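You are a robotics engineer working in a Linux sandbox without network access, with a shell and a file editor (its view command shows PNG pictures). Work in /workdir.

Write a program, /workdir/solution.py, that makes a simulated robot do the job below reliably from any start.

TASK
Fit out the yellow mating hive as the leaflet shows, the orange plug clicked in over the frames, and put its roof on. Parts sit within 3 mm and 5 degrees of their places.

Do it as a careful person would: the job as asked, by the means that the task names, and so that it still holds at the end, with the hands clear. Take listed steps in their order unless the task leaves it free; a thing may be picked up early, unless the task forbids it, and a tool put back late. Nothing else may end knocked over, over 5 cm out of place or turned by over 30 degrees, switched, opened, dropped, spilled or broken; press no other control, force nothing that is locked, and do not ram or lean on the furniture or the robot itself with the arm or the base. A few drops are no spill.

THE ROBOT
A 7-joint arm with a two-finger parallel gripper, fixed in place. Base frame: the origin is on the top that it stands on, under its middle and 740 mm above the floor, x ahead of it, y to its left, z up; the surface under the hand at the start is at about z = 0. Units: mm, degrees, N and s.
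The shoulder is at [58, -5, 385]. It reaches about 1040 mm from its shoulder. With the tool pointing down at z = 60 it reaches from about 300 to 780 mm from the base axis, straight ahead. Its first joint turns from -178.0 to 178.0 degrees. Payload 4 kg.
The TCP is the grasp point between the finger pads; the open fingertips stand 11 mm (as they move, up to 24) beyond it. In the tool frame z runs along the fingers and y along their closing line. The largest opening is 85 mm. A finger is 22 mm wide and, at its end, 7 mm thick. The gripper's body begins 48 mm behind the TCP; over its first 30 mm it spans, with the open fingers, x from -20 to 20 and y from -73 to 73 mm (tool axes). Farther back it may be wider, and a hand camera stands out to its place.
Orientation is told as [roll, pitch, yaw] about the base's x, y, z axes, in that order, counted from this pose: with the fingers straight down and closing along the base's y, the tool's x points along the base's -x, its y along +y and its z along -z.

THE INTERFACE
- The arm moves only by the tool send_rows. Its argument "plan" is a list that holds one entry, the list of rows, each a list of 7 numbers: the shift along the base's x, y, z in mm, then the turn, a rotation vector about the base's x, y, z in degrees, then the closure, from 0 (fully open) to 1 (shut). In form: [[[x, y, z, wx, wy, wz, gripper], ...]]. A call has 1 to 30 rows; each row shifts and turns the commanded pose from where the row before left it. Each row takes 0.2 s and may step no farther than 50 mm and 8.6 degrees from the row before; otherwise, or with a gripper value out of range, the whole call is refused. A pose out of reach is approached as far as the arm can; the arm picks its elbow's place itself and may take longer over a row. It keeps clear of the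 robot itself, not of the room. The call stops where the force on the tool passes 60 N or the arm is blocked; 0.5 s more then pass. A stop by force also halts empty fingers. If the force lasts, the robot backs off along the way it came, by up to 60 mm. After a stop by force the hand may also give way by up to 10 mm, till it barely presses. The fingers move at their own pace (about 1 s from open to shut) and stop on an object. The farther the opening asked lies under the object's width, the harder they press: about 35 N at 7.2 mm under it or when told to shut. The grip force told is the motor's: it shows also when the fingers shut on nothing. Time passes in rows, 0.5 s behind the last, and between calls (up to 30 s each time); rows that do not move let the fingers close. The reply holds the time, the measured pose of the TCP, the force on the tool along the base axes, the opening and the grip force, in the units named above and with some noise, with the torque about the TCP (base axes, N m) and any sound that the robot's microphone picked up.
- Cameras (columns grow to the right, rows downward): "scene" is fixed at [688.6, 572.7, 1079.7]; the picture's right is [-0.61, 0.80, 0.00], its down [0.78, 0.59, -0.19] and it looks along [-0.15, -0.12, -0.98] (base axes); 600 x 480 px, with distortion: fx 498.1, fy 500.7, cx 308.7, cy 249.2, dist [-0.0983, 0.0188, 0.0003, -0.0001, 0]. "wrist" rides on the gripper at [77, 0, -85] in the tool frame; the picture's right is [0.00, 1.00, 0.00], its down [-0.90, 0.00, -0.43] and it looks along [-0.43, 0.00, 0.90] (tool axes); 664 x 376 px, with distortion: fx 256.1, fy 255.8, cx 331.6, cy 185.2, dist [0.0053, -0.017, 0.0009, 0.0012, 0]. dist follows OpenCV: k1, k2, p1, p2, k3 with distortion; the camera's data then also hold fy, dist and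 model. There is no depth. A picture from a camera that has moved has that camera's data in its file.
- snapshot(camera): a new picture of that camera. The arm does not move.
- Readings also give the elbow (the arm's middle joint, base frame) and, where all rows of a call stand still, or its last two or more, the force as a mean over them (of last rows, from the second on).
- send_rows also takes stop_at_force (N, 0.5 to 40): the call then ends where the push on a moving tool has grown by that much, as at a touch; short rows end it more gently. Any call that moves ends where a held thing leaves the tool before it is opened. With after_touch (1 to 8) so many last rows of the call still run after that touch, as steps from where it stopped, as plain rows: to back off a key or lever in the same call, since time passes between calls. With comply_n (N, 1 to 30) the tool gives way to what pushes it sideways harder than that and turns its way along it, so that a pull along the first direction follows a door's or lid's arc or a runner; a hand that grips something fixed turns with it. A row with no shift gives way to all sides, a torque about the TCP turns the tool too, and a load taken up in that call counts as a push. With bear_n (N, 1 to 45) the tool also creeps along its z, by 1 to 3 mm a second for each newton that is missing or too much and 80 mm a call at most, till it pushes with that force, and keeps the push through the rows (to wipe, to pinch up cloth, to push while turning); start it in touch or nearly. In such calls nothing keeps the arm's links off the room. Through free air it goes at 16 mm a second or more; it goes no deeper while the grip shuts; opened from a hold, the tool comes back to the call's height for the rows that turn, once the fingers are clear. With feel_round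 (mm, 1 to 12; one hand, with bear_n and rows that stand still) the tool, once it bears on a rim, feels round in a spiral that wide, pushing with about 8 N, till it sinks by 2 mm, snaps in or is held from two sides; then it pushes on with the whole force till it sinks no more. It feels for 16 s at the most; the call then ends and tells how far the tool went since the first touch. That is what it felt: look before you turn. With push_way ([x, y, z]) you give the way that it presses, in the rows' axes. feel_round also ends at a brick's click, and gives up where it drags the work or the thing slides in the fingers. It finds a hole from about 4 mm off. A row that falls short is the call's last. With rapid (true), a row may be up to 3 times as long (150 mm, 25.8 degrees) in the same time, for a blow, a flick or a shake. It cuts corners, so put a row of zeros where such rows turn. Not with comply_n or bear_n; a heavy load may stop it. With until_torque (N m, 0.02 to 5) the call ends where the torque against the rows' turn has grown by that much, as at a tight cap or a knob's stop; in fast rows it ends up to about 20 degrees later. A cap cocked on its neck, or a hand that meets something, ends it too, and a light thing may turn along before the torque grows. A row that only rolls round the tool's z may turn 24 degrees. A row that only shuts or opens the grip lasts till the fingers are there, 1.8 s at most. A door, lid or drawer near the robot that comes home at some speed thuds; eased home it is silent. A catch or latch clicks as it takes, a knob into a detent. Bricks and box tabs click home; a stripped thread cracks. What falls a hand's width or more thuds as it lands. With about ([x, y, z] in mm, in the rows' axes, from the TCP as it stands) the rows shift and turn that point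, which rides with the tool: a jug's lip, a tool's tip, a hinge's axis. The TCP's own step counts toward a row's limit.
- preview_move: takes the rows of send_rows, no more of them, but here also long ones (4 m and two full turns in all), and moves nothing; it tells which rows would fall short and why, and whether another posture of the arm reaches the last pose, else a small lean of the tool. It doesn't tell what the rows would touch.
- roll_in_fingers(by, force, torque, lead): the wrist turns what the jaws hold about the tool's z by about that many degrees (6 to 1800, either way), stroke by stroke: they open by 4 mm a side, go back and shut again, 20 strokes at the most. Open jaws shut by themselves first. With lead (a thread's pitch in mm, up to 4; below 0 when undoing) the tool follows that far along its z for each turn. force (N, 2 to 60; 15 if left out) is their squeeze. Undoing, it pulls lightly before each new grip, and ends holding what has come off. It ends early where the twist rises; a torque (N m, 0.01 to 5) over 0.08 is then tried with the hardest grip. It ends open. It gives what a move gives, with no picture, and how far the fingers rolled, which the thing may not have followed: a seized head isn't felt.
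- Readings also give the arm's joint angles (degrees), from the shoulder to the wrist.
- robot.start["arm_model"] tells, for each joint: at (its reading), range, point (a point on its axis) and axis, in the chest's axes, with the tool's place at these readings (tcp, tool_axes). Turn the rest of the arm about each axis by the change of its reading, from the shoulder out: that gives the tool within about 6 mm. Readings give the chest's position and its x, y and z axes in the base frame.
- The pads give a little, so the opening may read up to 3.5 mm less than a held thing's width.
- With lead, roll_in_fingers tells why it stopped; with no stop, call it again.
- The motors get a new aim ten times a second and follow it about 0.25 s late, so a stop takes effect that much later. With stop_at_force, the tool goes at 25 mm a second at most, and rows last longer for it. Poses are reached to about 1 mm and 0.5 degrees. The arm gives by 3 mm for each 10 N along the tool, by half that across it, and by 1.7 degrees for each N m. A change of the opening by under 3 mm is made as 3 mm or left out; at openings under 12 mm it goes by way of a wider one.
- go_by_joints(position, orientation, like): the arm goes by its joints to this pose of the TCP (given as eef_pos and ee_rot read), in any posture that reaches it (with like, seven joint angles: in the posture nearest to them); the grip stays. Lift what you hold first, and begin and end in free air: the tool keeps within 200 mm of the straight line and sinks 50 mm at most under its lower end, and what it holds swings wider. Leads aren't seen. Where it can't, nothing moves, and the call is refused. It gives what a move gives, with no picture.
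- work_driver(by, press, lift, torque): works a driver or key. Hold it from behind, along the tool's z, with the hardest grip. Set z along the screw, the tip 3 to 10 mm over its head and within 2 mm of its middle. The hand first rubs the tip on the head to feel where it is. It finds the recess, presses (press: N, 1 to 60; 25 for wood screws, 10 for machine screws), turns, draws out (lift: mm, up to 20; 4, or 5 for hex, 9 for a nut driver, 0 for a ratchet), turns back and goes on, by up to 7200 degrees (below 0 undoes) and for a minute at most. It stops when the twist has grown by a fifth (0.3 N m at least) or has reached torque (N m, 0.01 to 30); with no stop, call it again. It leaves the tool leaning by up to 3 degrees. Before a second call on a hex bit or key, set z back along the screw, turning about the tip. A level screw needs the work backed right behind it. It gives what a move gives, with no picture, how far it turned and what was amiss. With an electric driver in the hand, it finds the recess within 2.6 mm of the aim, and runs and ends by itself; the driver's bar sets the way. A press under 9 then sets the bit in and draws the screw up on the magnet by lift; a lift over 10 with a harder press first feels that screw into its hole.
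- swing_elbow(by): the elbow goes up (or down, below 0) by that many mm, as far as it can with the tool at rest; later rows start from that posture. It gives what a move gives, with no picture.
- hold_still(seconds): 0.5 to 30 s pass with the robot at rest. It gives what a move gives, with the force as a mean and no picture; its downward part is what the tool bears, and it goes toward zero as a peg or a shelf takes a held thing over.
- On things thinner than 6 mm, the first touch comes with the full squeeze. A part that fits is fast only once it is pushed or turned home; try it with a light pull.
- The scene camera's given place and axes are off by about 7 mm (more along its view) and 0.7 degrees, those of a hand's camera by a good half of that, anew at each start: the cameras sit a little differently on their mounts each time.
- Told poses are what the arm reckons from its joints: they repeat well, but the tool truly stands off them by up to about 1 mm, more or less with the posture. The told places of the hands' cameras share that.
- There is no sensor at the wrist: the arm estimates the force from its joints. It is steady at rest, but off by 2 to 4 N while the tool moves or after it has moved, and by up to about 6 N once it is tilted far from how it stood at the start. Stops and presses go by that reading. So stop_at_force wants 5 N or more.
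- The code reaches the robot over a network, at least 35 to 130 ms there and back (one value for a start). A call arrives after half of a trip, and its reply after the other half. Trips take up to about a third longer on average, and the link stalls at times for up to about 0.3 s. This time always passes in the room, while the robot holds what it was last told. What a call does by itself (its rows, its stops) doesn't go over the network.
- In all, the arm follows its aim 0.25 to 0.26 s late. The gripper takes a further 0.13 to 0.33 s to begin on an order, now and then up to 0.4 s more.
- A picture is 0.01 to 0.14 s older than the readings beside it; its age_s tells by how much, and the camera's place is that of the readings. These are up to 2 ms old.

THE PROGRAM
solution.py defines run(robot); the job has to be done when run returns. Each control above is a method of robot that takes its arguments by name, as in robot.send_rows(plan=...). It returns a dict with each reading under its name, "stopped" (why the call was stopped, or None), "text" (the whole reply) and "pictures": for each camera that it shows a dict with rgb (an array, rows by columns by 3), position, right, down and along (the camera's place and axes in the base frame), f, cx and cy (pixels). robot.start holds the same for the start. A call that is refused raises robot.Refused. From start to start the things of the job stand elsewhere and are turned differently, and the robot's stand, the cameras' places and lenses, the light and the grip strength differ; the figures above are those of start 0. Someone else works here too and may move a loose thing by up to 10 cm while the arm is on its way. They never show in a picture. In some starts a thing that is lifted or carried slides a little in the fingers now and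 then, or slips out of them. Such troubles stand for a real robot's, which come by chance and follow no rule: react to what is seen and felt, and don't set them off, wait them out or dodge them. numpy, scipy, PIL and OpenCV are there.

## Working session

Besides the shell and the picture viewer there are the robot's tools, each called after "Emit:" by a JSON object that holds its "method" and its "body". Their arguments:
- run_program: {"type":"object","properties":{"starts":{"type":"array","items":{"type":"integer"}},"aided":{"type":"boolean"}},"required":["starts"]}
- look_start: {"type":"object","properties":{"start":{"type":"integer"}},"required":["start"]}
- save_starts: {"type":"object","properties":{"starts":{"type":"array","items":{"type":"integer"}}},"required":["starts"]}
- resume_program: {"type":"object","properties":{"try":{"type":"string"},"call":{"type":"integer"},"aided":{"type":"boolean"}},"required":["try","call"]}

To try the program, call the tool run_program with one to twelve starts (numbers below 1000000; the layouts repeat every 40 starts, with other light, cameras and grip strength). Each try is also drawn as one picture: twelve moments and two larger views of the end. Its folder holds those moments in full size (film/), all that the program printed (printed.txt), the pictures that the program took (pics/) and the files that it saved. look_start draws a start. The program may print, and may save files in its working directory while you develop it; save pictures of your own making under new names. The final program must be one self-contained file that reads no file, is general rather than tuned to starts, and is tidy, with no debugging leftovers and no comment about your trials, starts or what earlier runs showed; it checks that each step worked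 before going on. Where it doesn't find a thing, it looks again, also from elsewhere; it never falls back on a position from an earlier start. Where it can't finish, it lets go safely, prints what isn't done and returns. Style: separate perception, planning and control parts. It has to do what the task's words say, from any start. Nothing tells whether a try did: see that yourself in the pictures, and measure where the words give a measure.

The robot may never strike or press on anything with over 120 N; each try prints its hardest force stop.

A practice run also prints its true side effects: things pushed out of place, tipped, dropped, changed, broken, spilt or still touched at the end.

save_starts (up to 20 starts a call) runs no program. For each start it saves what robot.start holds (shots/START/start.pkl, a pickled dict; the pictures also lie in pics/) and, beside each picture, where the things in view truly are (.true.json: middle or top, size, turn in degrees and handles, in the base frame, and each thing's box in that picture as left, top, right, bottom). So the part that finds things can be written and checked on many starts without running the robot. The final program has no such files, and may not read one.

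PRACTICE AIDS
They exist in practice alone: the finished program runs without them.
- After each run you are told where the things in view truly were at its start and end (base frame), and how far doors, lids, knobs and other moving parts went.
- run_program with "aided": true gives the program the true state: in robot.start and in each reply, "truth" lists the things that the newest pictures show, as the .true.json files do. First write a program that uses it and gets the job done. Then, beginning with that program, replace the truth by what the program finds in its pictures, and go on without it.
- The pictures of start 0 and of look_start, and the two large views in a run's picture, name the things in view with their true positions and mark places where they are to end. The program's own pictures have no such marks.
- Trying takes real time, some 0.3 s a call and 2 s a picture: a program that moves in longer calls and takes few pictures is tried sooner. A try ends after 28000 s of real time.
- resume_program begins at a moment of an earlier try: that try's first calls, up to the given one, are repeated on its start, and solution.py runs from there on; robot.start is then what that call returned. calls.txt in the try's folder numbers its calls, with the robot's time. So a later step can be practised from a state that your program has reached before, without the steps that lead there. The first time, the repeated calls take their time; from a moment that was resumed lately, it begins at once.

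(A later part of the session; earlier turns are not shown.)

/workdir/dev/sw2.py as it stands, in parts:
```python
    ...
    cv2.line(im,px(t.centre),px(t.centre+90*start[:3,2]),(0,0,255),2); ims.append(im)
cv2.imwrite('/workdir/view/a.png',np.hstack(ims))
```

Emit:
{"method": "run_program", "body": {"starts": [112,113,114,115,117,118,119,120,121,122,123,124]}}

```text
start 112: the program ran to its end; ended at 815 s after 610 calls; force stops 0; side effects: none; picture: runs/056_start112/film.png
truly, at the start (base frame, mm): yellow mating hive middle [421.0, 487.0, 57.0], turned -172.0 degrees; little comb frame middle [223.0, 558.0, 51.0], turned -176.0 degrees; little comb frame middle [183.0, 555.0, 51.0], turned -176.0 degrees; little comb frame middle [143.0, 553.0, 51.0], turned -176.0 degrees; little comb frame middle [103.0, 550.0, 51.0], turned -176.0 degrees; white queen excluder middle [66.0, 548.0, 55.0], turned -176.0 degrees; red entrance gate middle [40.0, 391.0, 3.0], turned -138.0 degrees; blue bee feeder middle [-76.0, 504.0, 45.0], turned -5.0 degrees; plywood crown board middle [717.0, 310.0, 12.0], turned 6.0 degrees; tin hive roof middle [713.0, 540.0, 31.0], turned 5.0 degrees; orange cell plug middle [225.0, 379.0, 14.0], turned 93.0 degrees; slotted frame holder middle [127.0, 552.0, 15.0], turned -176.0 degrees; wooden plug rest middle [130.0, 295.0, 12.0], turned 180.0 degrees
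truly, at the end (base frame, mm): yellow mating hive middle [421.0, 487.0, 57.0], turned -172.0 degrees; red entrance gate middle [462.0, 564.0, 52.0], turned -172.0 degrees; tin hive roof middle [423.0, 471.0, 133.0], turned 9.0 degrees; slotted frame holder middle [127.0, 552.0, 15.0], turned -176.0 degrees; hive leaflet middle [427.0, 87.0, 133.0], turned 173.0 degrees; wooden plug rest middle [130.0, 295.0, 12.0], turned 180.0 degrees

start 113: the program ran to its end; ended at 721 s after 517 calls; force stops 0; side effects: none; picture: runs/056_start113/film.png
truly, at the start (base frame, mm): yellow mating hive middle [578.0, -211.0, 57.0], turned -26.0 degrees; little comb frame middle [533.0, 28.0, 51.0], turned 128.0 degrees; little comb frame middle [508.0, 59.0, 51.0], turned 128.0 degrees; little comb frame middle [483.0, 91.0, 51.0], turned 128.0 degrees; little comb frame middle [459.0, 122.0, 51.0], turned 128.0 degrees; white queen excluder middle [435.0, 152.0, 55.0], turned 128.0 degrees; red entrance gate middle [649.0, 6.0, 3.0], turned -57.0 degrees; blue bee feeder middle [308.0, 40.0, 45.0], turned 50.0 degrees; plywood crown board middle [778.0, -518.0, 12.0], turned -38.0 degrees; tin hive roof middle [904.0, -365.0, 31.0], turned 141.0 degrees; orange cell plug middle [365.0, 233.0, 14.0], turned -161.0 degrees; wooden plug rest middle [301.0, -95.0, 12.0], turned 135.0 degrees; hive leaflet middle [270.0, -344.0, 133.0], turned 141.0 degrees; slotted frame holder middle [474.0, 103.0, 15.0], turned 128.0 degrees
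truly, at the end (base frame, mm): yellow mating hive middle [579.0, -210.0, 57.0], turned -26.0 degrees; tin hive roof middle [587.0, -197.0, 133.0], turned 154.0 degrees; hive leaflet middle [270.0, -344.0, 133.0], turned 141.0 degrees; wooden plug rest middle [301.0, -95.0, 12.0], turned 135.0 degrees; slotted frame holder middle [474.0, 103.0, 15.0], turned 128.0 degrees

start 114: the program ran to its end; ended at 867 s after 670 calls; force stops 0; side effects: none; picture: runs/056_start114/film.png
truly, at the start (base frame, mm): yellow mating hive middle [489.0, 358.0, 57.0], turned -180.0 degrees; little comb frame middle [261.0, 501.0, 51.0], turned -177.0 degrees; little comb frame middle [221.0, 499.0, 51.0], turned -177.0 degrees; little comb frame middle [181.0, 497.0, 51.0], turned -177.0 degrees; little comb frame middle [141.0, 495.0, 51.0], turned -177.0 degrees; white queen excluder middle [103.0, 493.0, 55.0], turned -177.0 degrees; red entrance gate middle [388.0, 509.0, 3.0], turned -153.0 degrees; blue bee feeder middle [286.0, 349.0, 45.0], turned -156.0 degrees; plywood crown board middle [831.0, 253.0, 12.0], turned -85.0 degrees; tin hive roof middle [767.0, 484.0, 31.0], turned -179.0 degrees; orange cell plug middle [157.0, 246.0, 14.0], turned -142.0 degrees; slotted frame holder middle [165.0, 496.0, 15.0], turned -177.0 degrees; wooden plug rest middle [230.0, 245.0, 12.0], turned 180.0 degrees
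truly, at the end (base frame, mm): yellow mating hive middle [489.0, 356.0, 57.0], turned 180.0 degrees; red entrance gate middle [543.0, 425.0, 52.0], turned 180.0 degrees; tin hive roof middle [488.0, 340.0, 133.0], turned 180.0 degrees; hive leaflet middle [512.0, 61.0, 133.0], turned 172.0 degrees; slotted frame holder middle [165.0, 496.0, 15.0], turned -177.0 degrees

start 115: the program ran to its end; ended at 840 s after 606 calls; force stops 0; side effects: none; picture: runs/056_start115/film.png
truly, at the start (base frame, mm): yellow mating hive middle [541.0, 436.0, 57.0], turned 95.0 degrees; little comb frame middle [304.0, 530.0, 51.0], turned 173.0 degrees; little comb frame middle [264.0, 535.0, 51.0], turned 173.0 degrees; little comb frame middle [224.0, 540.0, 51.0], turned 173.0 degrees; little comb frame middle [185.0, 546.0, 51.0], turned 173.0 degrees; white queen excluder middle [147.0, 550.0, 55.0], turned 173.0 degrees; red entrance gate middle [394.0, 563.0, 3.0], turned -172.0 degrees; blue bee feeder middle [267.0, 406.0, 45.0], turned -99.0 degrees; plywood crown board middle [873.0, 341.0, 12.0], turned -177.0 degrees; tin hive roof middle [861.0, 526.0, 31.0], turned 177.0 degrees; orange cell plug middle [368.0, 242.0, 14.0], turned 62.0 degrees; slotted frame holder middle [209.0, 542.0, 15.0], turned 173.0 degrees; wooden plug rest middle [280.0, 295.0, 12.0], turned 180.0 degrees
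truly, at the end (base frame, mm): yellow mating hive middle [541.0, 435.0, 57.0], turned 95.0 degrees; red entrance gate middle [615.0, 390.0, 52.0], turned 95.0 degrees; tin hive roof middle [525.0, 434.0, 133.0], turned -85.0 degrees; hive leaflet middle [620.0, 128.0, 133.0], turned -177.0 degrees; wooden plug rest middle [280.0, 295.0, 12.0], turned 180.0 degrees; slotted frame holder middle [208.0, 542.0, 15.0], turned 173.0 degrees

start 117: the program ran to its end; ended at 635 s after 484 calls; force stops 0; side effects: none; picture: runs/056_start117/film.png
truly, at the start (base frame, mm): yellow mating hive middle [496.0, 493.0, 57.0], turned 17.0 degrees; little comb frame middle [280.0, 544.0, 51.0], turned 174.0 degrees; little comb frame middle [240.0, 549.0, 51.0], turned 174.0 degrees; little comb frame middle [200.0, 553.0, 51.0], turned 174.0 degrees; little comb frame middle [161.0, 558.0, 51.0], turned 174.0 degrees; white queen excluder middle [123.0, 562.0, 55.0], turned 174.0 degrees; red entrance gate middle [216.0, 427.0, 3.0], turned -68.0 degrees; blue bee feeder middle [592.0, 300.0, 45.0], turned 79.0 degrees; plywood crown board middle [854.0, 201.0, 12.0], turned -81.0 degrees; tin hive roof middle [820.0, 482.0, 31.0], turned -179.0 degrees; orange cell plug middle [74.0, 370.0, 14.0], turned 38.0 degrees; hive leaflet middle [427.0, 78.0, 133.0], turned -175.0 degrees; wooden plug rest middle [230.0, 295.0, 12.0], turned 180.0 degrees; slotted frame holder middle [185.0, 555.0, 15.0], turned 174.0 degrees
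truly, at the end (base frame, mm): yellow mating hive middle [496.0, 495.0, 57.0], turned 17.0 degrees; tin hive roof middle [491.0, 510.0, 133.0], turned -164.0 degrees; slotted frame holder middle [185.0, 555.0, 15.0], turned 174.0 degrees; wooden plug rest middle [230.0, 295.0, 12.0], turned 180.0 degrees

start 118: the program ran to its end; ended at 1061 s after 712 calls; force stops 0; side effects: none; picture: runs/056_start118/film.png
truly, at the start (base frame, mm): yellow mating hive middle [510.0, 508.0, 57.0], turned -78.0 degrees; little comb frame middle [252.0, 518.0, 51.0], turned 170.0 degrees; little comb frame middle [213.0, 525.0, 51.0], turned 170.0 degrees; little comb frame middle [173.0, 532.0, 51.0], turned 170.0 degrees; little comb frame middle [134.0, 538.0, 51.0], turned 170.0 degrees; white queen excluder middle [96.0, 545.0, 55.0], turned 170.0 degrees; red entrance gate middle [1.0, 287.0, 3.0], turned 105.0 degrees; blue bee feeder middle [355.0, 277.0, 45.0], turned -114.0 degrees; plywood crown board middle [773.0, 235.0, 12.0], turned -37.0 degrees; tin hive roof middle [785.0, 529.0, 31.0], turned -3.0 degrees; orange cell plug middle [247.0, 395.0, 14.0], turned 127.0 degrees; wooden plug rest middle [180.0, 295.0, 12.0], turned 180.0 degrees; slotted frame holder middle [158.0, 534.0, 15.0], turned 170.0 degrees
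truly, at the end (base frame, mm): yellow mating hive middle [482.0, 481.0, 57.0], turned -55.0 degrees; tin hive roof middle [495.0, 490.0, 133.0], turned 125.0 degrees; slotted frame holder middle [158.0, 534.0, 15.0], turned 170.0 degrees

start 119: the program ran to its end; ended at 748 s after 526 calls; force stops 0; side effects: none; picture: runs/056_start119/film.png
truly, at the start (base frame, mm): yellow mating hive middle [513.0, 479.0, 57.0], turned -169.0 degrees; little comb frame middle [306.0, 522.0, 51.0], turned -169.0 degrees; little comb frame middle [266.0, 515.0, 51.0], turned -169.0 degrees; little comb frame middle [227.0, 507.0, 51.0], turned -169.0 degrees; little comb frame middle [188.0, 500.0, 51.0], turned -169.0 degrees; white queen excluder middle [150.0, 493.0, 55.0], turned -169.0 degrees; red entrance gate middle [149.0, 345.0, 3.0], turned -41.0 degrees; blue bee feeder middle [329.0, 309.0, 45.0], turned -98.0 degrees; plywood crown board middle [866.0, 220.0, 12.0], turned 90.0 degrees; tin hive roof middle [838.0, 529.0, 31.0], turned -171.0 degrees; orange cell plug middle [533.0, 303.0, 14.0], turned -127.0 degrees; hive leaflet middle [544.0, 85.0, 133.0], turned -174.0 degrees; wooden plug rest middle [230.0, 295.0, 12.0], turned 180.0 degrees; slotted frame holder middle [211.0, 504.0, 15.0], turned -169.0 degrees
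truly, at the end (base frame, mm): yellow mating hive middle [515.0, 478.0, 57.0], turned -170.0 degrees; red entrance gate middle [554.0, 556.0, 52.0], turned -170.0 degrees; tin hive roof middle [517.0, 464.0, 133.0], turned -170.0 degrees; slotted frame holder middle [211.0, 504.0, 15.0], turned -169.0 degrees; hive leaflet middle [544.0, 85.0, 133.0], turned -174.0 degrees

start 120: the program ran to its end; ended at 767 s after 573 calls; force stops 0; side effects: none; picture: runs/056_start120/film.png
truly, at the start (base frame, mm): yellow mating hive middle [563.0, 440.0, 57.0], turned 110.0 degrees; little comb frame middle [376.0, 490.0, 51.0], turned 175.0 degrees; little comb frame middle [336.0, 494.0, 51.0], turned 175.0 degrees; little comb frame middle [296.0, 497.0, 51.0], turned 175.0 degrees; little comb frame middle [256.0, 501.0, 51.0], turned 175.0 degrees; white queen excluder middle [218.0, 504.0, 55.0], turned 175.0 degrees; red entrance gate middle [299.0, 309.0, 3.0], turned 169.0 degrees; blue bee feeder middle [443.0, 224.0, 45.0], turned -127.0 degrees; plywood crown board middle [818.0, 265.0, 12.0], turned 0.0 degrees; tin hive roof middle [893.0, 468.0, 31.0], turned -1.0 degrees; orange cell plug middle [372.0, 339.0, 14.0], turned -80.0 degrees; slotted frame holder middle [280.0, 499.0, 15.0], turned 175.0 degrees; wooden plug rest middle [280.0, 244.0, 12.0], turned -180.0 degrees
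truly, at the end (base frame, mm): yellow mating hive middle [563.0, 440.0, 57.0], turned 110.0 degrees; red entrance gate middle [646.0, 416.0, 52.0], turned 110.0 degrees; tin hive roof middle [550.0, 434.0, 133.0], turned 110.0 degrees; slotted frame holder middle [284.0, 498.0, 15.0], turned 174.0 degrees; hive leaflet middle [555.0, 47.0, 133.0], turned -180.0 degrees; wooden plug rest middle [280.0, 244.0, 12.0], turned -180.0 degrees

start 121: the program ran to its end; ended at 677 s after 515 calls; force stops 0; side effects: none; picture: runs/056_start121/film.png
truly, at the start (base frame, mm): yellow mating hive middle [507.0, 445.0, 57.0], turned -174.0 degrees; little comb frame middle [302.0, 510.0, 51.0], turned -176.0 degrees; little comb frame middle [262.0, 508.0, 51.0], turned -176.0 degrees; little comb frame middle [222.0, 505.0, 51.0], turned -176.0 degrees; little comb frame middle [182.0, 502.0, 51.0], turned -176.0 degrees; white queen excluder middle [144.0, 500.0, 55.0], turned -176.0 degrees; red entrance gate middle [157.0, 303.0, 3.0], turned -120.0 degrees; blue bee feeder middle [332.0, 370.0, 45.0], turned -1.0 degrees; plywood crown board middle [843.0, 312.0, 12.0], turned -178.0 degrees; tin hive roof middle [805.0, 510.0, 31.0], turned -179.0 degrees; orange cell plug middle [560.0, 286.0, 14.0], turned 115.0 degrees; hive leaflet middle [517.0, 91.0, 133.0], turned 177.0 degrees
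truly, at the end (base frame, mm): yellow mating hive middle [508.0, 444.0, 57.0], turned -175.0 degrees; red entrance gate middle [553.0, 519.0, 52.0], turned -175.0 degrees; tin hive roof middle [509.0, 429.0, 133.0], turned -175.0 degrees; hive leaflet middle [517.0, 91.0, 133.0], turned 177.0 degrees; wooden plug rest middle [230.0, 295.0, 12.0], turned 180.0 degrees; slotted frame holder middle [206.0, 504.0, 15.0], turned -176.0 degrees

start 122: the program ran to its end; ended at 79 s after 39 calls; force stops 0; side effects: none; picture: runs/056_start122/film.png
truly, at the start (base frame, mm): yellow mating hive middle [492.0, 534.0, 57.0], turned 179.0 degrees; little comb frame middle [290.0, 550.0, 51.0], turned 177.0 degrees; little comb frame middle [250.0, 552.0, 51.0], turned 177.0 degrees; little comb frame middle [210.0, 555.0, 51.0], turned 177.0 degrees; little comb frame middle [170.0, 557.0, 51.0], turned 177.0 degrees; white queen excluder middle [132.0, 559.0, 55.0], turned 177.0 degrees; red entrance gate middle [328.0, 365.0, 3.0], turned -42.0 degrees; blue bee feeder middle [138.0, 350.0, 45.0], turned -178.0 degrees; plywood crown board middle [781.0, 354.0, 12.0], turned -2.0 degrees; tin hive roof middle [813.0, 539.0, 31.0], turned 178.0 degrees; orange cell plug middle [522.0, 368.0, 14.0], turned -35.0 degrees; hive leaflet middle [625.0, 117.0, 133.0], turned -180.0 degrees; wooden plug rest middle [230.0, 295.0, 12.0], turned 180.0 degrees
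truly, at the end (base frame, mm): yellow mating hive middle [492.0, 534.0, 57.0], turned 179.0 degrees; little comb frame middle [290.0, 550.0, 51.0], turned 177.0 degrees; little comb frame middle [250.0, 552.0, 51.0], turned 177.0 degrees; little comb frame middle [210.0, 555.0, 51.0], turned 177.0 degrees; little comb frame middle [170.0, 557.0, 51.0], turned 177.0 degrees; white queen excluder middle [132.0, 559.0, 55.0], turned 177.0 degrees; red entrance gate middle [328.0, 365.0, 3.0], turned -42.0 degrees; blue bee feeder middle [138.0, 350.0, 45.0], turned -178.0 degrees; plywood crown board middle [781.0, 354.0, 12.0], turned -2.0 degrees; tin hive roof middle [813.0, 539.0, 31.0], turned 178.0 degrees; orange cell plug middle [522.0, 368.0, 14.0], turned -35.0 degrees; slotted frame holder middle [194.0, 556.0, 15.0], turned 177.0 degrees; wooden plug rest middle [230.0, 295.0, 12.0], turned 180.0 degrees
Stopped: the hive is not to be seen. Not done: survey, gate, feeder, excluder, frame 1, frame 2, frame 3, frame 4, check of the inside, crown board, plug, roof.

start 123: the program ran to its end; ended at 702 s after 546 calls; force stops 0; side effects: none; picture: runs/056_start123/film.png
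truly, at the start (base frame, mm): yellow mating hive middle [557.0, -77.0, 57.0], turned 0.0 degrees; little comb frame middle [542.0, 184.0, 51.0], turned 135.0 degrees; little comb frame middle [514.0, 213.0, 51.0], turned 135.0 degrees; little comb frame middle [486.0, 241.0, 51.0], turned 135.0 degrees; little comb frame middle [458.0, 270.0, 51.0], turned 135.0 degrees; white queen excluder middle [431.0, 296.0, 55.0], turned 135.0 degrees; red entrance gate middle [643.0, 160.0, 3.0], turned -49.0 degrees; blue bee feeder middle [207.0, 316.0, 45.0], turned 92.0 degrees; plywood crown board middle [731.0, -412.0, 12.0], turned -135.0 degrees; tin hive roof middle [859.0, -193.0, 31.0], turned 135.0 degrees; orange cell plug middle [331.0, 178.0, 14.0], turned -77.0 degrees; slotted frame holder middle [475.0, 253.0, 15.0], turned 135.0 degrees; wooden plug rest middle [301.0, 46.0, 12.0], turned 135.0 degrees; hive leaflet middle [290.0, -234.0, 133.0], turned 138.0 degrees
truly, at the end (base frame, mm): yellow mating hive middle [575.0, -22.0, 57.0], turned 0.0 degrees; tin hive roof middle [574.0, -8.0, 133.0], turned 180.0 degrees; wooden plug rest middle [301.0, 46.0, 12.0], turned 135.0 degrees; slotted frame holder middle [475.0, 252.0, 15.0], turned 135.0 degrees; hive leaflet middle [290.0, -234.0, 133.0], turned 138.0 degrees

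start 124: the program ran to its end; ended at 713 s after 533 calls; force stops 0; side effects: none; picture: runs/056_start124/film.png
truly, at the start (base frame, mm): yellow mating hive middle [484.0, 467.0, 57.0], turned 178.0 degrees; little comb frame middle [271.0, 561.0, 51.0], turned -177.0 degrees; little comb frame middle [231.0, 559.0, 51.0], turned -177.0 degrees; little comb frame middle [191.0, 556.0, 51.0], turned -177.0 degrees; little comb frame middle [151.0, 554.0, 51.0], turned -177.0 degrees; white queen excluder middle [113.0, 552.0, 55.0], turned -177.0 degrees; red entrance gate middle [2.0, 595.0, 3.0], turned -115.0 degrees; blue bee feeder middle [264.0, 419.0, 45.0], turned 58.0 degrees; plywood crown board middle [775.0, 309.0, 12.0], turned -180.0 degrees; tin hive roof middle [799.0, 516.0, 31.0], turned -174.0 degrees; orange cell plug middle [379.0, 305.0, 14.0], turned 7.0 degrees; hive leaflet middle [560.0, 118.0, 133.0], turned -179.0 degrees
truly, at the end (base frame, mm): yellow mating hive middle [484.0, 466.0, 57.0], turned 178.0 degrees; red entrance gate middle [538.0, 534.0, 52.0], turned 178.0 degrees; tin hive roof middle [482.0, 450.0, 133.0], turned 178.0 degrees; hive leaflet middle [560.0, 118.0, 133.0], turned -179.0 degrees; slotted frame holder middle [176.0, 556.0, 15.0], turned -177.0 degrees
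```

```bash
cd /workdir; ls runs/056_start122/pics | grep png | tr '\n' ' '; python - <<'EOF'
import cv2,glob,numpy as np
fs=sorted(glob.glob('/workdir/runs/056_start122/pics/*.png'))[:12]
ims=[]
for f in fs:
    im=cv2.imread(f); s=400/im.shape[1]; im=cv2.resize(im,None,fx=s,fy=s,interpolation=cv2.INTER_AREA); c=np.zeros((320,400,3),np.uint8); c[:min(320,im.shape[0])]=im[:320]
    cv2.putText(c,f.split('/')[-1][:-4],(4,14),0,0.5,(0,255,255),1); ims.append(c)
while len(ims)%4: ims.append(ims[0]*0)
cv2.imwrite('/workdir/view/a.png',np.vstack([np.hstack(ims[i:i+4]) for i in range(0,len(ims),4)]))
EOF
```

```text
000_scene.png 000_wrist.png 002_scene.png 006_wrist.png 010_scene.png 013_wrist.png 017_scene.png 021_wrist.png 025_wrist.png 029_scene.png 032_wrist.png 036_wrist.png 040_wrist.png 044_scene.png 047_wrist.png 
```

View /workdir/view/a.png

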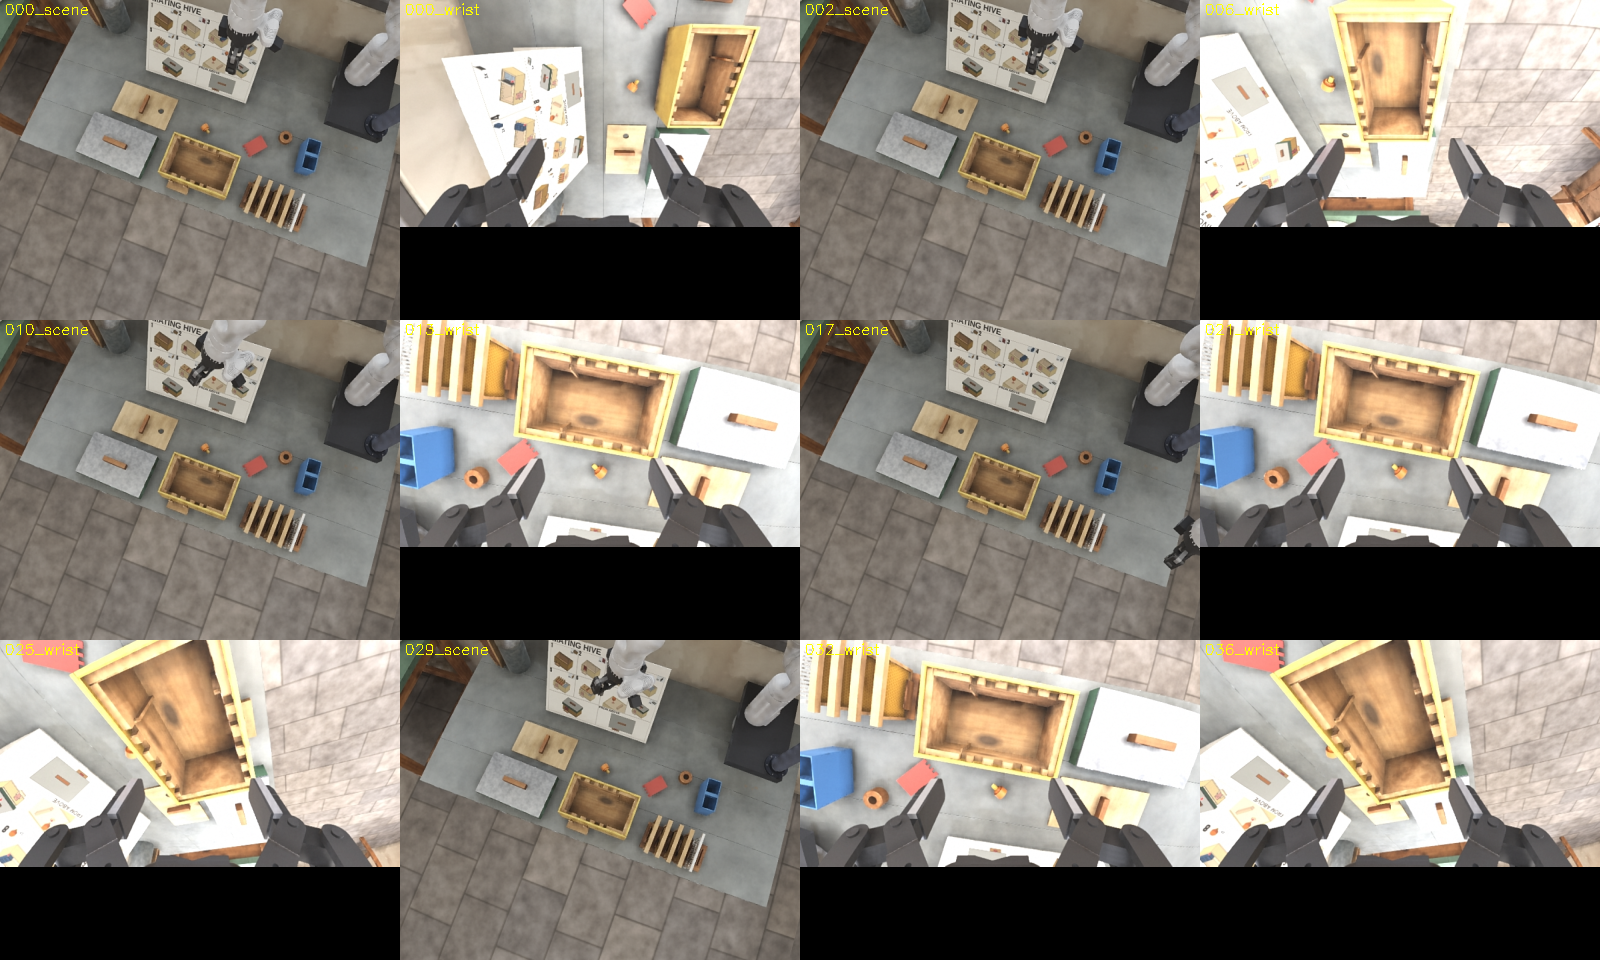

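```bash
cd /workdir/dev; cat p3_vision.py | sed -n 1,330p
```

```text
# =============================================================================
# Perception: pictures, outlines of the models in them, search and fitting
# =============================================================================

WRIST_MOUNT = shift(76.9, 0.0, -84.1) @ turn(-19.99, -19.95, 88.38)
SWELL = 0.6  # px by which blur and bevels may move a whole silhouette in or out

# Per material: hue and its spread (degrees), least and most saturation, least and most brightness.
# Brightness counts from the table's for coloured materials, and from that of the surroundings for grey ones.
COLOURS = {
    YELLOW: (46, 8, 0.34, 1.0, 0.4, 9), PINE: (36, 9, 0.18, 0.48, 0.6, 9), LINER: (29, 8, 0.26, 0.62, 0.15, 1.6),
    BROWN: (23, 7, 0.22, 0.62, 0.2, 1.6), COMB: (39, 11, 0.42, 1.0, 0.2, 9), WHITE: (0, 999, 0.0, 0.16, 1.1, 9),
    RED: (0, 12, 0.27, 1.0, 0.3, 9), BLUE: (215, 14, 0.33, 1.0, 0.1, 9), ORANGE: (25, 8, 0.5, 1.0, 0.7, 9),
    WAX: (41, 9, 0.33, 0.8, 0.7, 9), PLY: (39, 10, 0.15, 0.44, 0.98, 9), TIN: (0, 999, 0.0, 0.2, 1.04, 9),
    GREEN: (150, 35, 0.1, 1.0, 0.0, 0.8), HOLE: (0, 999, 0.0, 1.0, 0.0, 0.85), PAPER: (0, 999, 0.0, 0.15, 1.1, 9),
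}

# Shades are counted in steps of redness, blueness, brightness (as logarithms) and grain.
SHADES, SHADE_STEP, SHADE_ZERO = (36, 30, 12, 5), np.array([0.04, 0.08, 0.22, 0.077]), np.array([14, 20, 12, 0])


def ramp(value, width):
    return np.clip(0.5 + value / width, 0, 1)


def lookup(image, uv, interpolation=cv2.INTER_LINEAR):
    """Image values at an array of pixel positions with at least two leading axes."""
    flat = uv.reshape(len(uv), -1, 2).astype(np.float32)
    values = cv2.remap(image, flat, None, interpolation, borderMode=cv2.BORDER_REPLICATE)
    return values.reshape(uv.shape[:-1] + image.shape[2:])


def likeness_to(material, hue, saturation, brightness):
    """How well colours suit a material, from 0 to 1."""
    own, spread, pale, vivid, dark, bright = COLOURS[material]
    return (ramp(spread - np.abs((hue - own + 180) % 360 - 180), 8) * ramp(saturation - pale + 0.1 * (pale == 0), 0.1)
            * ramp(vivid - saturation + 0.1 * (vivid == 1), 0.1) * ramp(brightness - dark, 0.2)
            * ramp(bright - brightness, 0.3)).astype(np.float32)


class Camera:
    """What is known of the error in a camera's told pose, and of the colours that it gives the materials."""

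    def __init__(self, sigma):
        self.sigma, self.greys = np.array(sigma, float), []
        self.palette = np.zeros((len(MATERIALS) + 1,) + SHADES, np.float32)
        self.reset()

    def reset(self):
        self.error, self.correction, self.calibrated = np.zeros(6), np.eye(4), False

    def correct(self):
        self.correction = shift(*self.error[:3]) @ turn(*self.error[3:])

    @property
    def grey(self):
        """The colour of the table."""
        return np.median(self.greys, axis=0) if self.greys else np.full(3, 0.45)

    def balanced(self, rgb):
        """Hue, saturation and brightness of an image, less the camera's cast; the table's brightness is 1."""
        gain = (self.grey.mean() / self.grey * [0.97, 1.0, 1.02]) ** 0.7
        hue, saturation, value = cv2.split(cv2.cvtColor((rgb * gain).astype(np.float32), cv2.COLOR_RGB2HSV))
        return hue, saturation, value / np.float32(self.grey.max())

    def odds(self):
        """Log frequencies of each material's shades: loose ones for a part in new light, and strict ones."""
        counts = self.palette / (self.palette.sum((1, 2, 3, 4), keepdims=True) + 1e-9)
        near, far = (gaussian_filter(counts, spread, mode="nearest").reshape(len(counts), -1)
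                     for spread in ((0, 0.7, 0.7, 1.3, 0.6), (0, 1.8, 1.5, 3.5, 0.8)))
        red, blue, green, _ = ((np.indices(SHADES).reshape(4, -1).T + 0.5 - SHADE_ZERO) * SHADE_STEP).T
        colours = self.balanced(np.maximum(np.exp(np.dstack([red + green, green, blue + green])) - 0.02, 0))
        loose = 0.3 * near + 0.3 * far
        loose[MESH] += loose[WHITE]
        for material in set(COLOURS) - {WHITE, TIN, PAPER, HOLE}:
            likeness = likeness_to(material, *colours)[0]
            loose[material] += 0.4 * likeness / likeness.sum()
        return np.log(loose + 1e-5), np.log(0.9 * near + 0.1 * far + 2e-5)


class View:
    """One picture. `robot` lists the robot's bodies as (shape, pose); `tool` is given for the wrist camera."""

    def __init__(self, picture, camera, robot, tool=None):
        self.camera, self.robot, self.tool = camera, robot, tool
        self.told = shift(*picture["position"])
        self.told[:3, :3] = Rotation.from_matrix(np.c_[picture["right"], picture["down"], picture["along"]]).as_matrix()
        if tool is not None:
            self.told = tool @ WRIST_MOUNT
        self.focal = np.array([picture["f"], picture.get("fy", picture["f"])])
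        self.middle = np.array([picture["cx"], picture["cy"]])
        self.dist = np.array(picture.get("dist", np.zeros(5)), float)
        rgb = np.asarray(picture["rgb"], np.float32) / 255
        self.size = np.array(rgb.shape[1::-1])
        self.light = rgb ** 2
        smooth = cv2.GaussianBlur(rgb, (0, 0), 0.7)
        _, saturation, value = cv2.split(cv2.cvtColor(smooth, cv2.COLOR_RGB2HSV))
        grey = (saturation < 0.22) & (value > 0.2)
        if grey.sum() > 500:
            camera.greys.append(np.median(smooth[grey], axis=0))
        self.level, self.hsv, self.maps = float(camera.grey.max()), camera.balanced(smooth), {}

    @property
    def pose(self):
        return self.told @ self.camera.correction

    def distort(self, xy):
        k1, k2, p1, p2, k3 = self.dist
        x, y = xy[..., 0], xy[..., 1]
        r = np.minimum(x * x + y * y, 3.0)
        scale = 1 + r * (k1 + r * (k2 + r * k3))
        return np.stack([x * scale + 2 * p1 * x * y + p2 * (r + 2 * x * x),
                         y * scale + 2 * p2 * x * y + p1 * (r + 2 * y * y)], -1)

    def project(self, points):
        local = carry(inverse(self.pose), points)
        return self.distort(local[..., :2] / np.maximum(local[..., 2:], 1.0)) * self.focal + self.middle

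    def rays(self, uv):
        seen = (uv - self.middle) / self.focal
        xy = seen.copy()
        for _ in range(8):
            xy += seen - self.distort(xy)
        return unit(np.concatenate([xy, np.ones_like(xy[..., :1])], -1)) @ self.pose[:3, :3].T

    def shows(self, uv, border=4):
        return np.all((uv > border) & (uv < self.size - 1 - border), -1)

    def scale(self, point):
        """Pixels per mm at a point."""
        return self.focal[0] / max(carry(inverse(self.pose), point)[2], 40.0)

    def likeness(self, material):
        """How well each pixel's colour suits a material, from 0 to 1."""
        if material not in self.maps:
            hue, saturation, brightness = self.hsv
            if material in (WHITE, TIN, PAPER):
                brightness = brightness / (cv2.blur(cv2.blur(brightness, (71, 71)), (71, 71)) + 1e-3)
            self.maps[material] = likeness_to(material, hue, saturation, brightness)
        return self.maps[material]

    def suits(self, materials, uv):
        """The likeness of each row of pixel positions to that row's material."""
        result = np.zeros(uv.shape[:-1], np.float32)
        for material in set(materials.tolist()) & set(COLOURS):
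            rows = materials == material
            result[rows] = lookup(self.likeness(material), uv[rows])
        return result

    def cast(self, bodies, rays):
        """Distance, material, face and body number of what each ray meets first."""
        origin, count = self.pose[:3, 3], len(rays)
        depth, material = np.full(count, np.inf), np.full(count, BACKGROUND)
        face, body = np.zeros(count, int), np.full(count, -1)
        for number, (shape, pose) in enumerate(bodies):
            towards = carry(pose, shape.centre) - origin
            near = np.flatnonzero(towards @ towards - (rays @ towards) ** 2 < shape.radius ** 2)
            if len(near):
                hit = shape.cast(carry(inverse(pose), origin), rays[near] @ pose[:3, :3])
                first = hit[0] < depth[near]
                rows = near[first]
                depth[rows], material[rows], face[rows] = (values[first] for values in hit)
                body[rows] = number
        return depth, material, face, body


class Outline:
    """Points on the visible edges of a shape, with the materials expected on the two sides of each."""

    def __init__(self, view, shape, pose, others, spacing=5.0, gap=1.3):
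        eye, step = view.pose[:3, 3], spacing / view.scale(carry(pose, shape.centre))
        points, along = self.edge_points(shape, carry(inverse(pose), eye), step)
        world = carry(pose, points)
        uv = view.project(world)
        tangent = view.project(world + 0.2 * along @ pose[:3, :3].T) - uv
        keep = view.shows(uv) & (np.linalg.norm(tangent, axis=1) > 0.02)
        depth = np.linalg.norm(world - eye, axis=1)
        keep[keep] = view.cast([(shape, pose)], unit(world[keep] - eye))[0] > depth[keep] - 0.3
        points, uv, depth, normal = points[keep], uv[keep], depth[keep], unit(tangent[keep])[:, ::-1] * (1, -1)
        offsets = np.array([-gap, gap, -2.4 * gap, 2.4 * gap])
        rays = view.rays(uv[:, None] + offsets[:, None] * normal[:, None]).reshape(-1, 3)
        far, material, face, body = (a.reshape(-1, 4) for a in view.cast([(shape, pose)] + others, rays))
        mine = body == 0
        edge = (material[:, 0] != material[:, 1]) | (face[:, 0] != face[:, 1]) | (body[:, 0] != body[:, 1])
        edge &= mine[:, :2].any(1) & ~(mine & (material >= MESH))[:, :2].any(1)
        hidden = ((body > 0) & (far < depth[:, None] - 0.5)).any(1)
        # Of points that crowd together on the same edge in the picture, one is enough.
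        cells = np.c_[uv // (0.7 * spacing), np.round(normal * np.where(mine[:, :1], 1, -1)),
                      material[:, 0] != material[:, 1], edge, hidden]
        edge &= np.isin(np.arange(len(uv)), np.unique(cells @ 9.0 ** np.array([9, 5, 4, 3, 2, 1, 0]), True)[1])
        keep = edge & ~hidden
        self.hidden = (edge & hidden).sum()
        flip = ~mine[keep, 0]
        self.points, self.uv, self.scale = points[keep], uv[keep], view.focal[0] / depth[keep]
        self.normal = np.where(flip[:, None], -normal[keep], normal[keep])
        self.inner = np.where(flip, material[keep, 1], material[keep, 0])
        self.outer = np.where(flip, material[keep, 0], material[keep, 1])
        self.clean = ((face[:, :2] == face[:, 2:]) & (material[:, :2] == material[:, 2:])).all(1)[keep]
        self.border, self.silhouette = self.inner != self.outer, ~mine[keep, :2].all(1)

    @staticmethod
    def edge_points(shape, eye, step):
        lines, points, along = [shape.edges], [], []
        for x, y, radius, z0, z1, material in shape.rods:
            angle = np.linspace(0, 2 * np.pi, max(12, int(8 * radius / step)), endpoint=False)
            for z in (z1,) if material == HOLE else (z0, z1):
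                points.append(np.c_[x + radius * np.cos(angle), y + radius * np.sin(angle), 0 * angle + z])
                along.append(np.c_[-np.sin(angle), np.cos(angle), 0 * angle])
            away = np.hypot(eye[0] - x, eye[1] - y)
            if away > radius and material != HOLE:
                for a in np.arctan2(eye[1] - y, eye[0] - x) + np.array([-1, 1]) * np.arccos(radius / away):
                    lines.append([[(x + radius * np.cos(a), y + radius * np.sin(a), z) for z in (z0, z1)]])
        lines = np.concatenate(lines)
        span = lines[:, 1] - lines[:, 0]
        counts = np.round(np.linalg.norm(span, axis=1) / step + 0.1).astype(int)
        line = np.repeat(np.arange(len(lines)), counts)
        part = (np.arange(len(line)) - np.repeat(np.cumsum(counts) - counts, counts) + 0.5) / counts[line]
        return np.vstack(points + [lines[line, 0] + part[:, None] * span[line]]), np.vstack(along + [unit(span[line])])

    def match(self, view, reach):
        """The offset along each normal to the best picture edge within reach (px), and that edge's merit."""
        steps = np.arange(-reach - 2.5, reach + 2.6, 0.5)
        uv = self.uv[:, None] + steps[:, None] * self.normal[:, None]
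        across = self.normal[:, None, ::-1] * (1, -1)
        profile = sum(lookup(view.light, uv + k * across, cv2.INTER_CUBIC) for k in (-1.2, 0, 1.2)) / 3
        slope = np.linalg.norm(profile[:, 5:-3] - profile[:, 3:-5], axis=2)
        before = np.linalg.norm(profile[:, 4:-4] - profile[:, 2:-6], axis=2)
        after = np.linalg.norm(profile[:, 6:-2] - profile[:, 4:-4], axis=2)
        strength = np.minimum(slope / (profile[:, 4:-4].mean(2) + 0.15 * view.level ** 2) / 0.3, 1.5)
        own, other = view.suits(self.inner, uv), view.suits(self.outer, uv)
        colour = np.where(self.border[:, None], own[:, :-8] * (1 - 0.6 * own[:, 8:]) + 0.3 * other[:, 8:],
                          0.7 * np.minimum(own[:, :-8], own[:, 8:]))
        merit = (slope >= before) * (slope > after) * strength * (0.15 + colour)
        best = (merit * np.exp(-(steps[4:-4] / (reach + 0.5)) ** 2)).argmax(1)
        a, b, c, merit = (values[np.arange(len(best)), best] for values in (before, slope, after, merit))
        return steps[4:-4][best] + np.clip(0.25 * (a - c) / (a - 2 * b + c - 1e-9), -0.3, 0.3), merit


def agreement(view, shape, pose, others):
    """The share of a shape's border that the picture bears out, and how many points of that border show."""
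    outline = Outline(view, shape, pose, others, spacing=2.5)
    count = int(outline.border.sum())
    if count < 6:
        return 0.0, 0
    tolerance = np.maximum(0.55 * outline.scale, 1.1 if view.tool is None or view.camera.calibrated else 2.2)
    offset, merit = outline.match(view, round(min(tolerance.max() + 0.9, 3)))
    if outline.silhouette.sum() > 40:
        offset -= outline.silhouette * np.clip(np.median(offset[outline.silhouette]), -SWELL, SWELL)
    good = ramp(merit - 0.25, 0.25) * ramp(tolerance - np.abs(offset), 0.8)
    return good[outline.border].sum() / (count + 6), count


def creasing(view, shape, pose, others):
    """By how many points the picture bears out more than half of the edges inside a shape's border."""
    outline = Outline(view, shape, pose, others, spacing=2.5)
    if outline.border.all():
        return 0.0
    offset, merit = outline.match(view, 2)
    return (ramp(merit - 0.25, 0.25) * ramp(1.3 - np.abs(offset), 0.8) - 0.5)[~outline.border].sum()


def novelty(view, shape, pose, old, others):
    """The share of a shape's outline that lies off the outline that it has in an old pose."""
    new, known = Outline(view, shape, pose, others, 3).uv, Outline(view, shape, old, others, 1).uv
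    return (cdist(new, known).min(1) > 1.1).mean() if len(new) and len(known) else 1.0


def uncovered(view, shape, pose, material):
    """How many pixels have the colour of a material though the shape would not show there."""
    rows, columns = np.nonzero(cv2.erode(view.likeness(material), np.ones((3, 3)))[::2, ::2] > 0.5)
    return 4 * np.isinf(view.cast([(shape, pose)], view.rays(2.0 * np.c_[columns, rows]))[0]).sum()


def search(view, shape, poses, others, span, gap=3.0, axes=((1, 0, 0), (0, 1, 0))):
    """Slide each pose by up to `span` along two axes; the best (score, pose) of each, best first."""
    results, axes = [], np.array(axes, float)
    for pose in poses:
        scale = view.scale(carry(pose, shape.centre))
        spacing = np.clip(shape.radius * scale / 14, 2.5, 12)
        outline = Outline(view, shape, pose, others, spacing, gap)
        rows = np.flatnonzero(outline.border)
        if len(rows) < 8:
            continue
        count = int(min(span * scale / (0.7 * gap), 20)) + 1
        grid = np.stack(np.meshgrid(*[np.linspace(-span, span, 2 * count + 1)] * 2), -1).reshape(-1, 2)
        world = carry(pose, outline.points[rows])
        motion = np.stack([view.project(world + axis) - outline.uv[rows] for axis in axes], 1)
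        uv = outline.uv[rows, None] + grid @ motion
        inside, outside = (uv + side * gap * outline.normal[rows, None] for side in (-1, 1))
        inner, outer = outline.inner[rows], outline.outer[rows]
        score = view.suits(inner, inside) - 0.7 * view.suits(inner, outside)
        known = np.isin(outer, list(COLOURS))[:, None]
        score = np.where(known, (score + view.suits(outer, outside) - 0.7 * view.suits(outer, inside)) / 2, score)
        score = (score * view.shows(uv, 0)).sum(0) / (len(rows) + 0.3 * outline.hidden + 4)
        results.append((score.max(), shift(*(grid[score.argmax()] @ axes)) @ pose))
    return sorted(results, key=lambda result: -result[0])


class Unknown:
    """A pose to be fitted: it may leave `start` by steps of size `sigma` along and about the axes of `pivot`."""

    def __init__(self, shape, start, pivot, sigma, others):
        self.shape, self.start, self.pivot, self.others = shape, start, pivot, others
        self.sigma, self.error = np.array(sigma, float), np.zeros(6)

    @property
    def pose(self):
        return self.pivot @ shift(*self.error[:3]) @ turn(*self.error[3:]) @ inverse(self.pivot) @ self.start


def fit(views, unknowns, reaches=(4, 3, 2, 1.5, 1.5), calibrate=False):
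    """Move the unknown poses, and with `calibrate` the cameras too, until model edges lie on picture edges."""
    blocks = [(unknown.error, unknown.sigma) for unknown in unknowns]
    cameras = list({view.camera: 0 for view in views if calibrate})
    blocks += [(camera.error, camera.sigma) for camera in cameras]
    column = {id(error): 6 * i for i, (error, _) in enumerate(blocks)}
    pairs = list(itertools.product(views, unknowns))
    prior = np.concatenate([sigma for _, sigma in blocks] + [np.full(len(pairs), SWELL)]) ** -2.0
    for reach in reaches:
        jacobians, offsets, weights = [], [], []
        for number, (view, unknown) in enumerate(pairs):
            outline = Outline(view, unknown.shape, unknown.pose, unknown.others + view.robot,
                              np.clip(unknown.shape.radius * view.scale(unknown.pose[:3, 3]) / 20, 2.5, 6))
            if len(outline.uv) < 6:
                continue
            offset, merit = outline.match(view, reach)
            world = carry(unknown.pose, outline.points)
            pull = np.stack([np.sum((view.project(world + 0.1 * axis) - outline.uv) * outline.normal, 1) / 0.1
                             for axis in np.eye(3)], 1)
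```

```bash
cd /workdir; export OMP_NUM_THREADS=1; python - <<'EOF'
import cv2,glob,numpy as np,re
rows={}
for d in sorted(glob.glob('runs/0*_start*')):
    s=int(d.split('start')[1])
    if s in rows: continue
    out=[]
    for cam in ('wrist','scene'):
        fs=sorted(glob.glob(d+f'/pics/*_{cam}.png'))[:6]
        if len(fs)<3: break
        L=[];C=[]
        for f in fs:
            im=cv2.imread(f).astype(np.float32)/255; h,sa,v=cv2.split(cv2.cvtColor(im,cv2.COLOR_BGR2HSV)); g=(sa<0.22)&(v>0.2); g[300:]&=cam=='scene'
            L.append(np.median(v[g])); C.append((v>0.98).mean())
        out+=[np.median(L),np.median(C)]
    if len(out)==4: rows[s]=out
S=np.array([[k]+v for k,v in rows.items()]); print(len(S))
np.set_printoptions(precision=2,suppress=True,linewidth=200)
for c,n in ((1,'wrist level'),(2,'wrist clip'),(3,'scene level'),(4,'scene clip')):
    o=np.argsort(S[:,c]); print(n,'pct',np.percentile(S[:,c],[0,5,25,50,75,95,100]),'low',[(int(S[i,0]),round(S[i,c],2).item()) for i in o[:4]],'high',[(int(S[i,0]),round(S[i,c],2).item()) for i in o[-8:]])
for f in sorted(glob.glob('runs/056_start122/pics/*_wrist.png')):
    im=cv2.imread(f); v=im.max(2)/255; print(f[-13:],np.percentile(v[:300],[5,25,50,75]),(v>0.98).mean().round(2), (im.min(2)>250).mean().round(2))
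im=cv2.imread('runs/056_start122/pics/006_wrist.png'); im2=cv2.imread('runs/056_start122/pics/025_wrist.png')
cv2.imwrite('view/a.png',np.hstack([im,im2]))
EOF
```

```text
125
wrist level pct [0.32 0.4  0.45 0.5  0.55 0.59 0.89] low [(54, 0.32), (72, 0.34), (91, 0.36), (69, 0.37)] high [(79, 0.58), (96, 0.59), (120, 0.59), (121, 0.59), (114, 0.6), (41, 0.61), (123, 0.63), (122, 0.89)]
wrist clip pct [0.   0.   0.   0.   0.   0.   0.27] low [(1, 0.0), (0, 0.0), (2, 0.0), (3, 0.0)] high [(7, 0.0), (96, 0.0), (93, 0.0), (123, 0.0), (41, 0.0), (94, 0.0), (28, 0.01), (122, 0.27)]
scene level pct [0.38 0.4  0.44 0.47 0.51 0.58 0.64] low [(117, 0.38), (87, 0.38), (103, 0.38), (217, 0.39)] high [(203, 0.56), (40, 0.59), (207, 0.6), (121, 0.61), (106, 0.61), (114, 0.63), (112, 0.64), (82, 0.64)]
scene clip pct [0.   0.   0.   0.   0.   0.01 0.04] low [(1, 0.0), (3, 0.0), (5, 0.0), (4, 0.0)] high [(64, 0.01), (7, 0.01), (52, 0.02), (53, 0.02), (121, 0.03), (98, 0.03), (13, 0.04), (82, 0.04)]
000_wrist.png [0.47 0.73 0.84 0.95] 0.2 0.13
006_wrist.png [0.6  0.86 0.96 1.  ] 0.41 0.17
013_wrist.png [0.49 0.78 0.91 1.  ] 0.3 0.12
021_wrist.png [0.47 0.73 0.85 1.  ] 0.24 0.1
025_wrist.png [0.53 0.81 0.9  1.  ] 0.28 0.1
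032_wrist.png [0.48 0.75 0.87 1.  ] 0.26 0.11
036_wrist.png [0.5  0.76 0.85 0.96] 0.21 0.09
040_wrist.png [0.52 0.78 0.93 1.  ] 0.34 0.07
047_wrist.png [0.53 0.8  0.93 1.  ] 0.34 0.12
```

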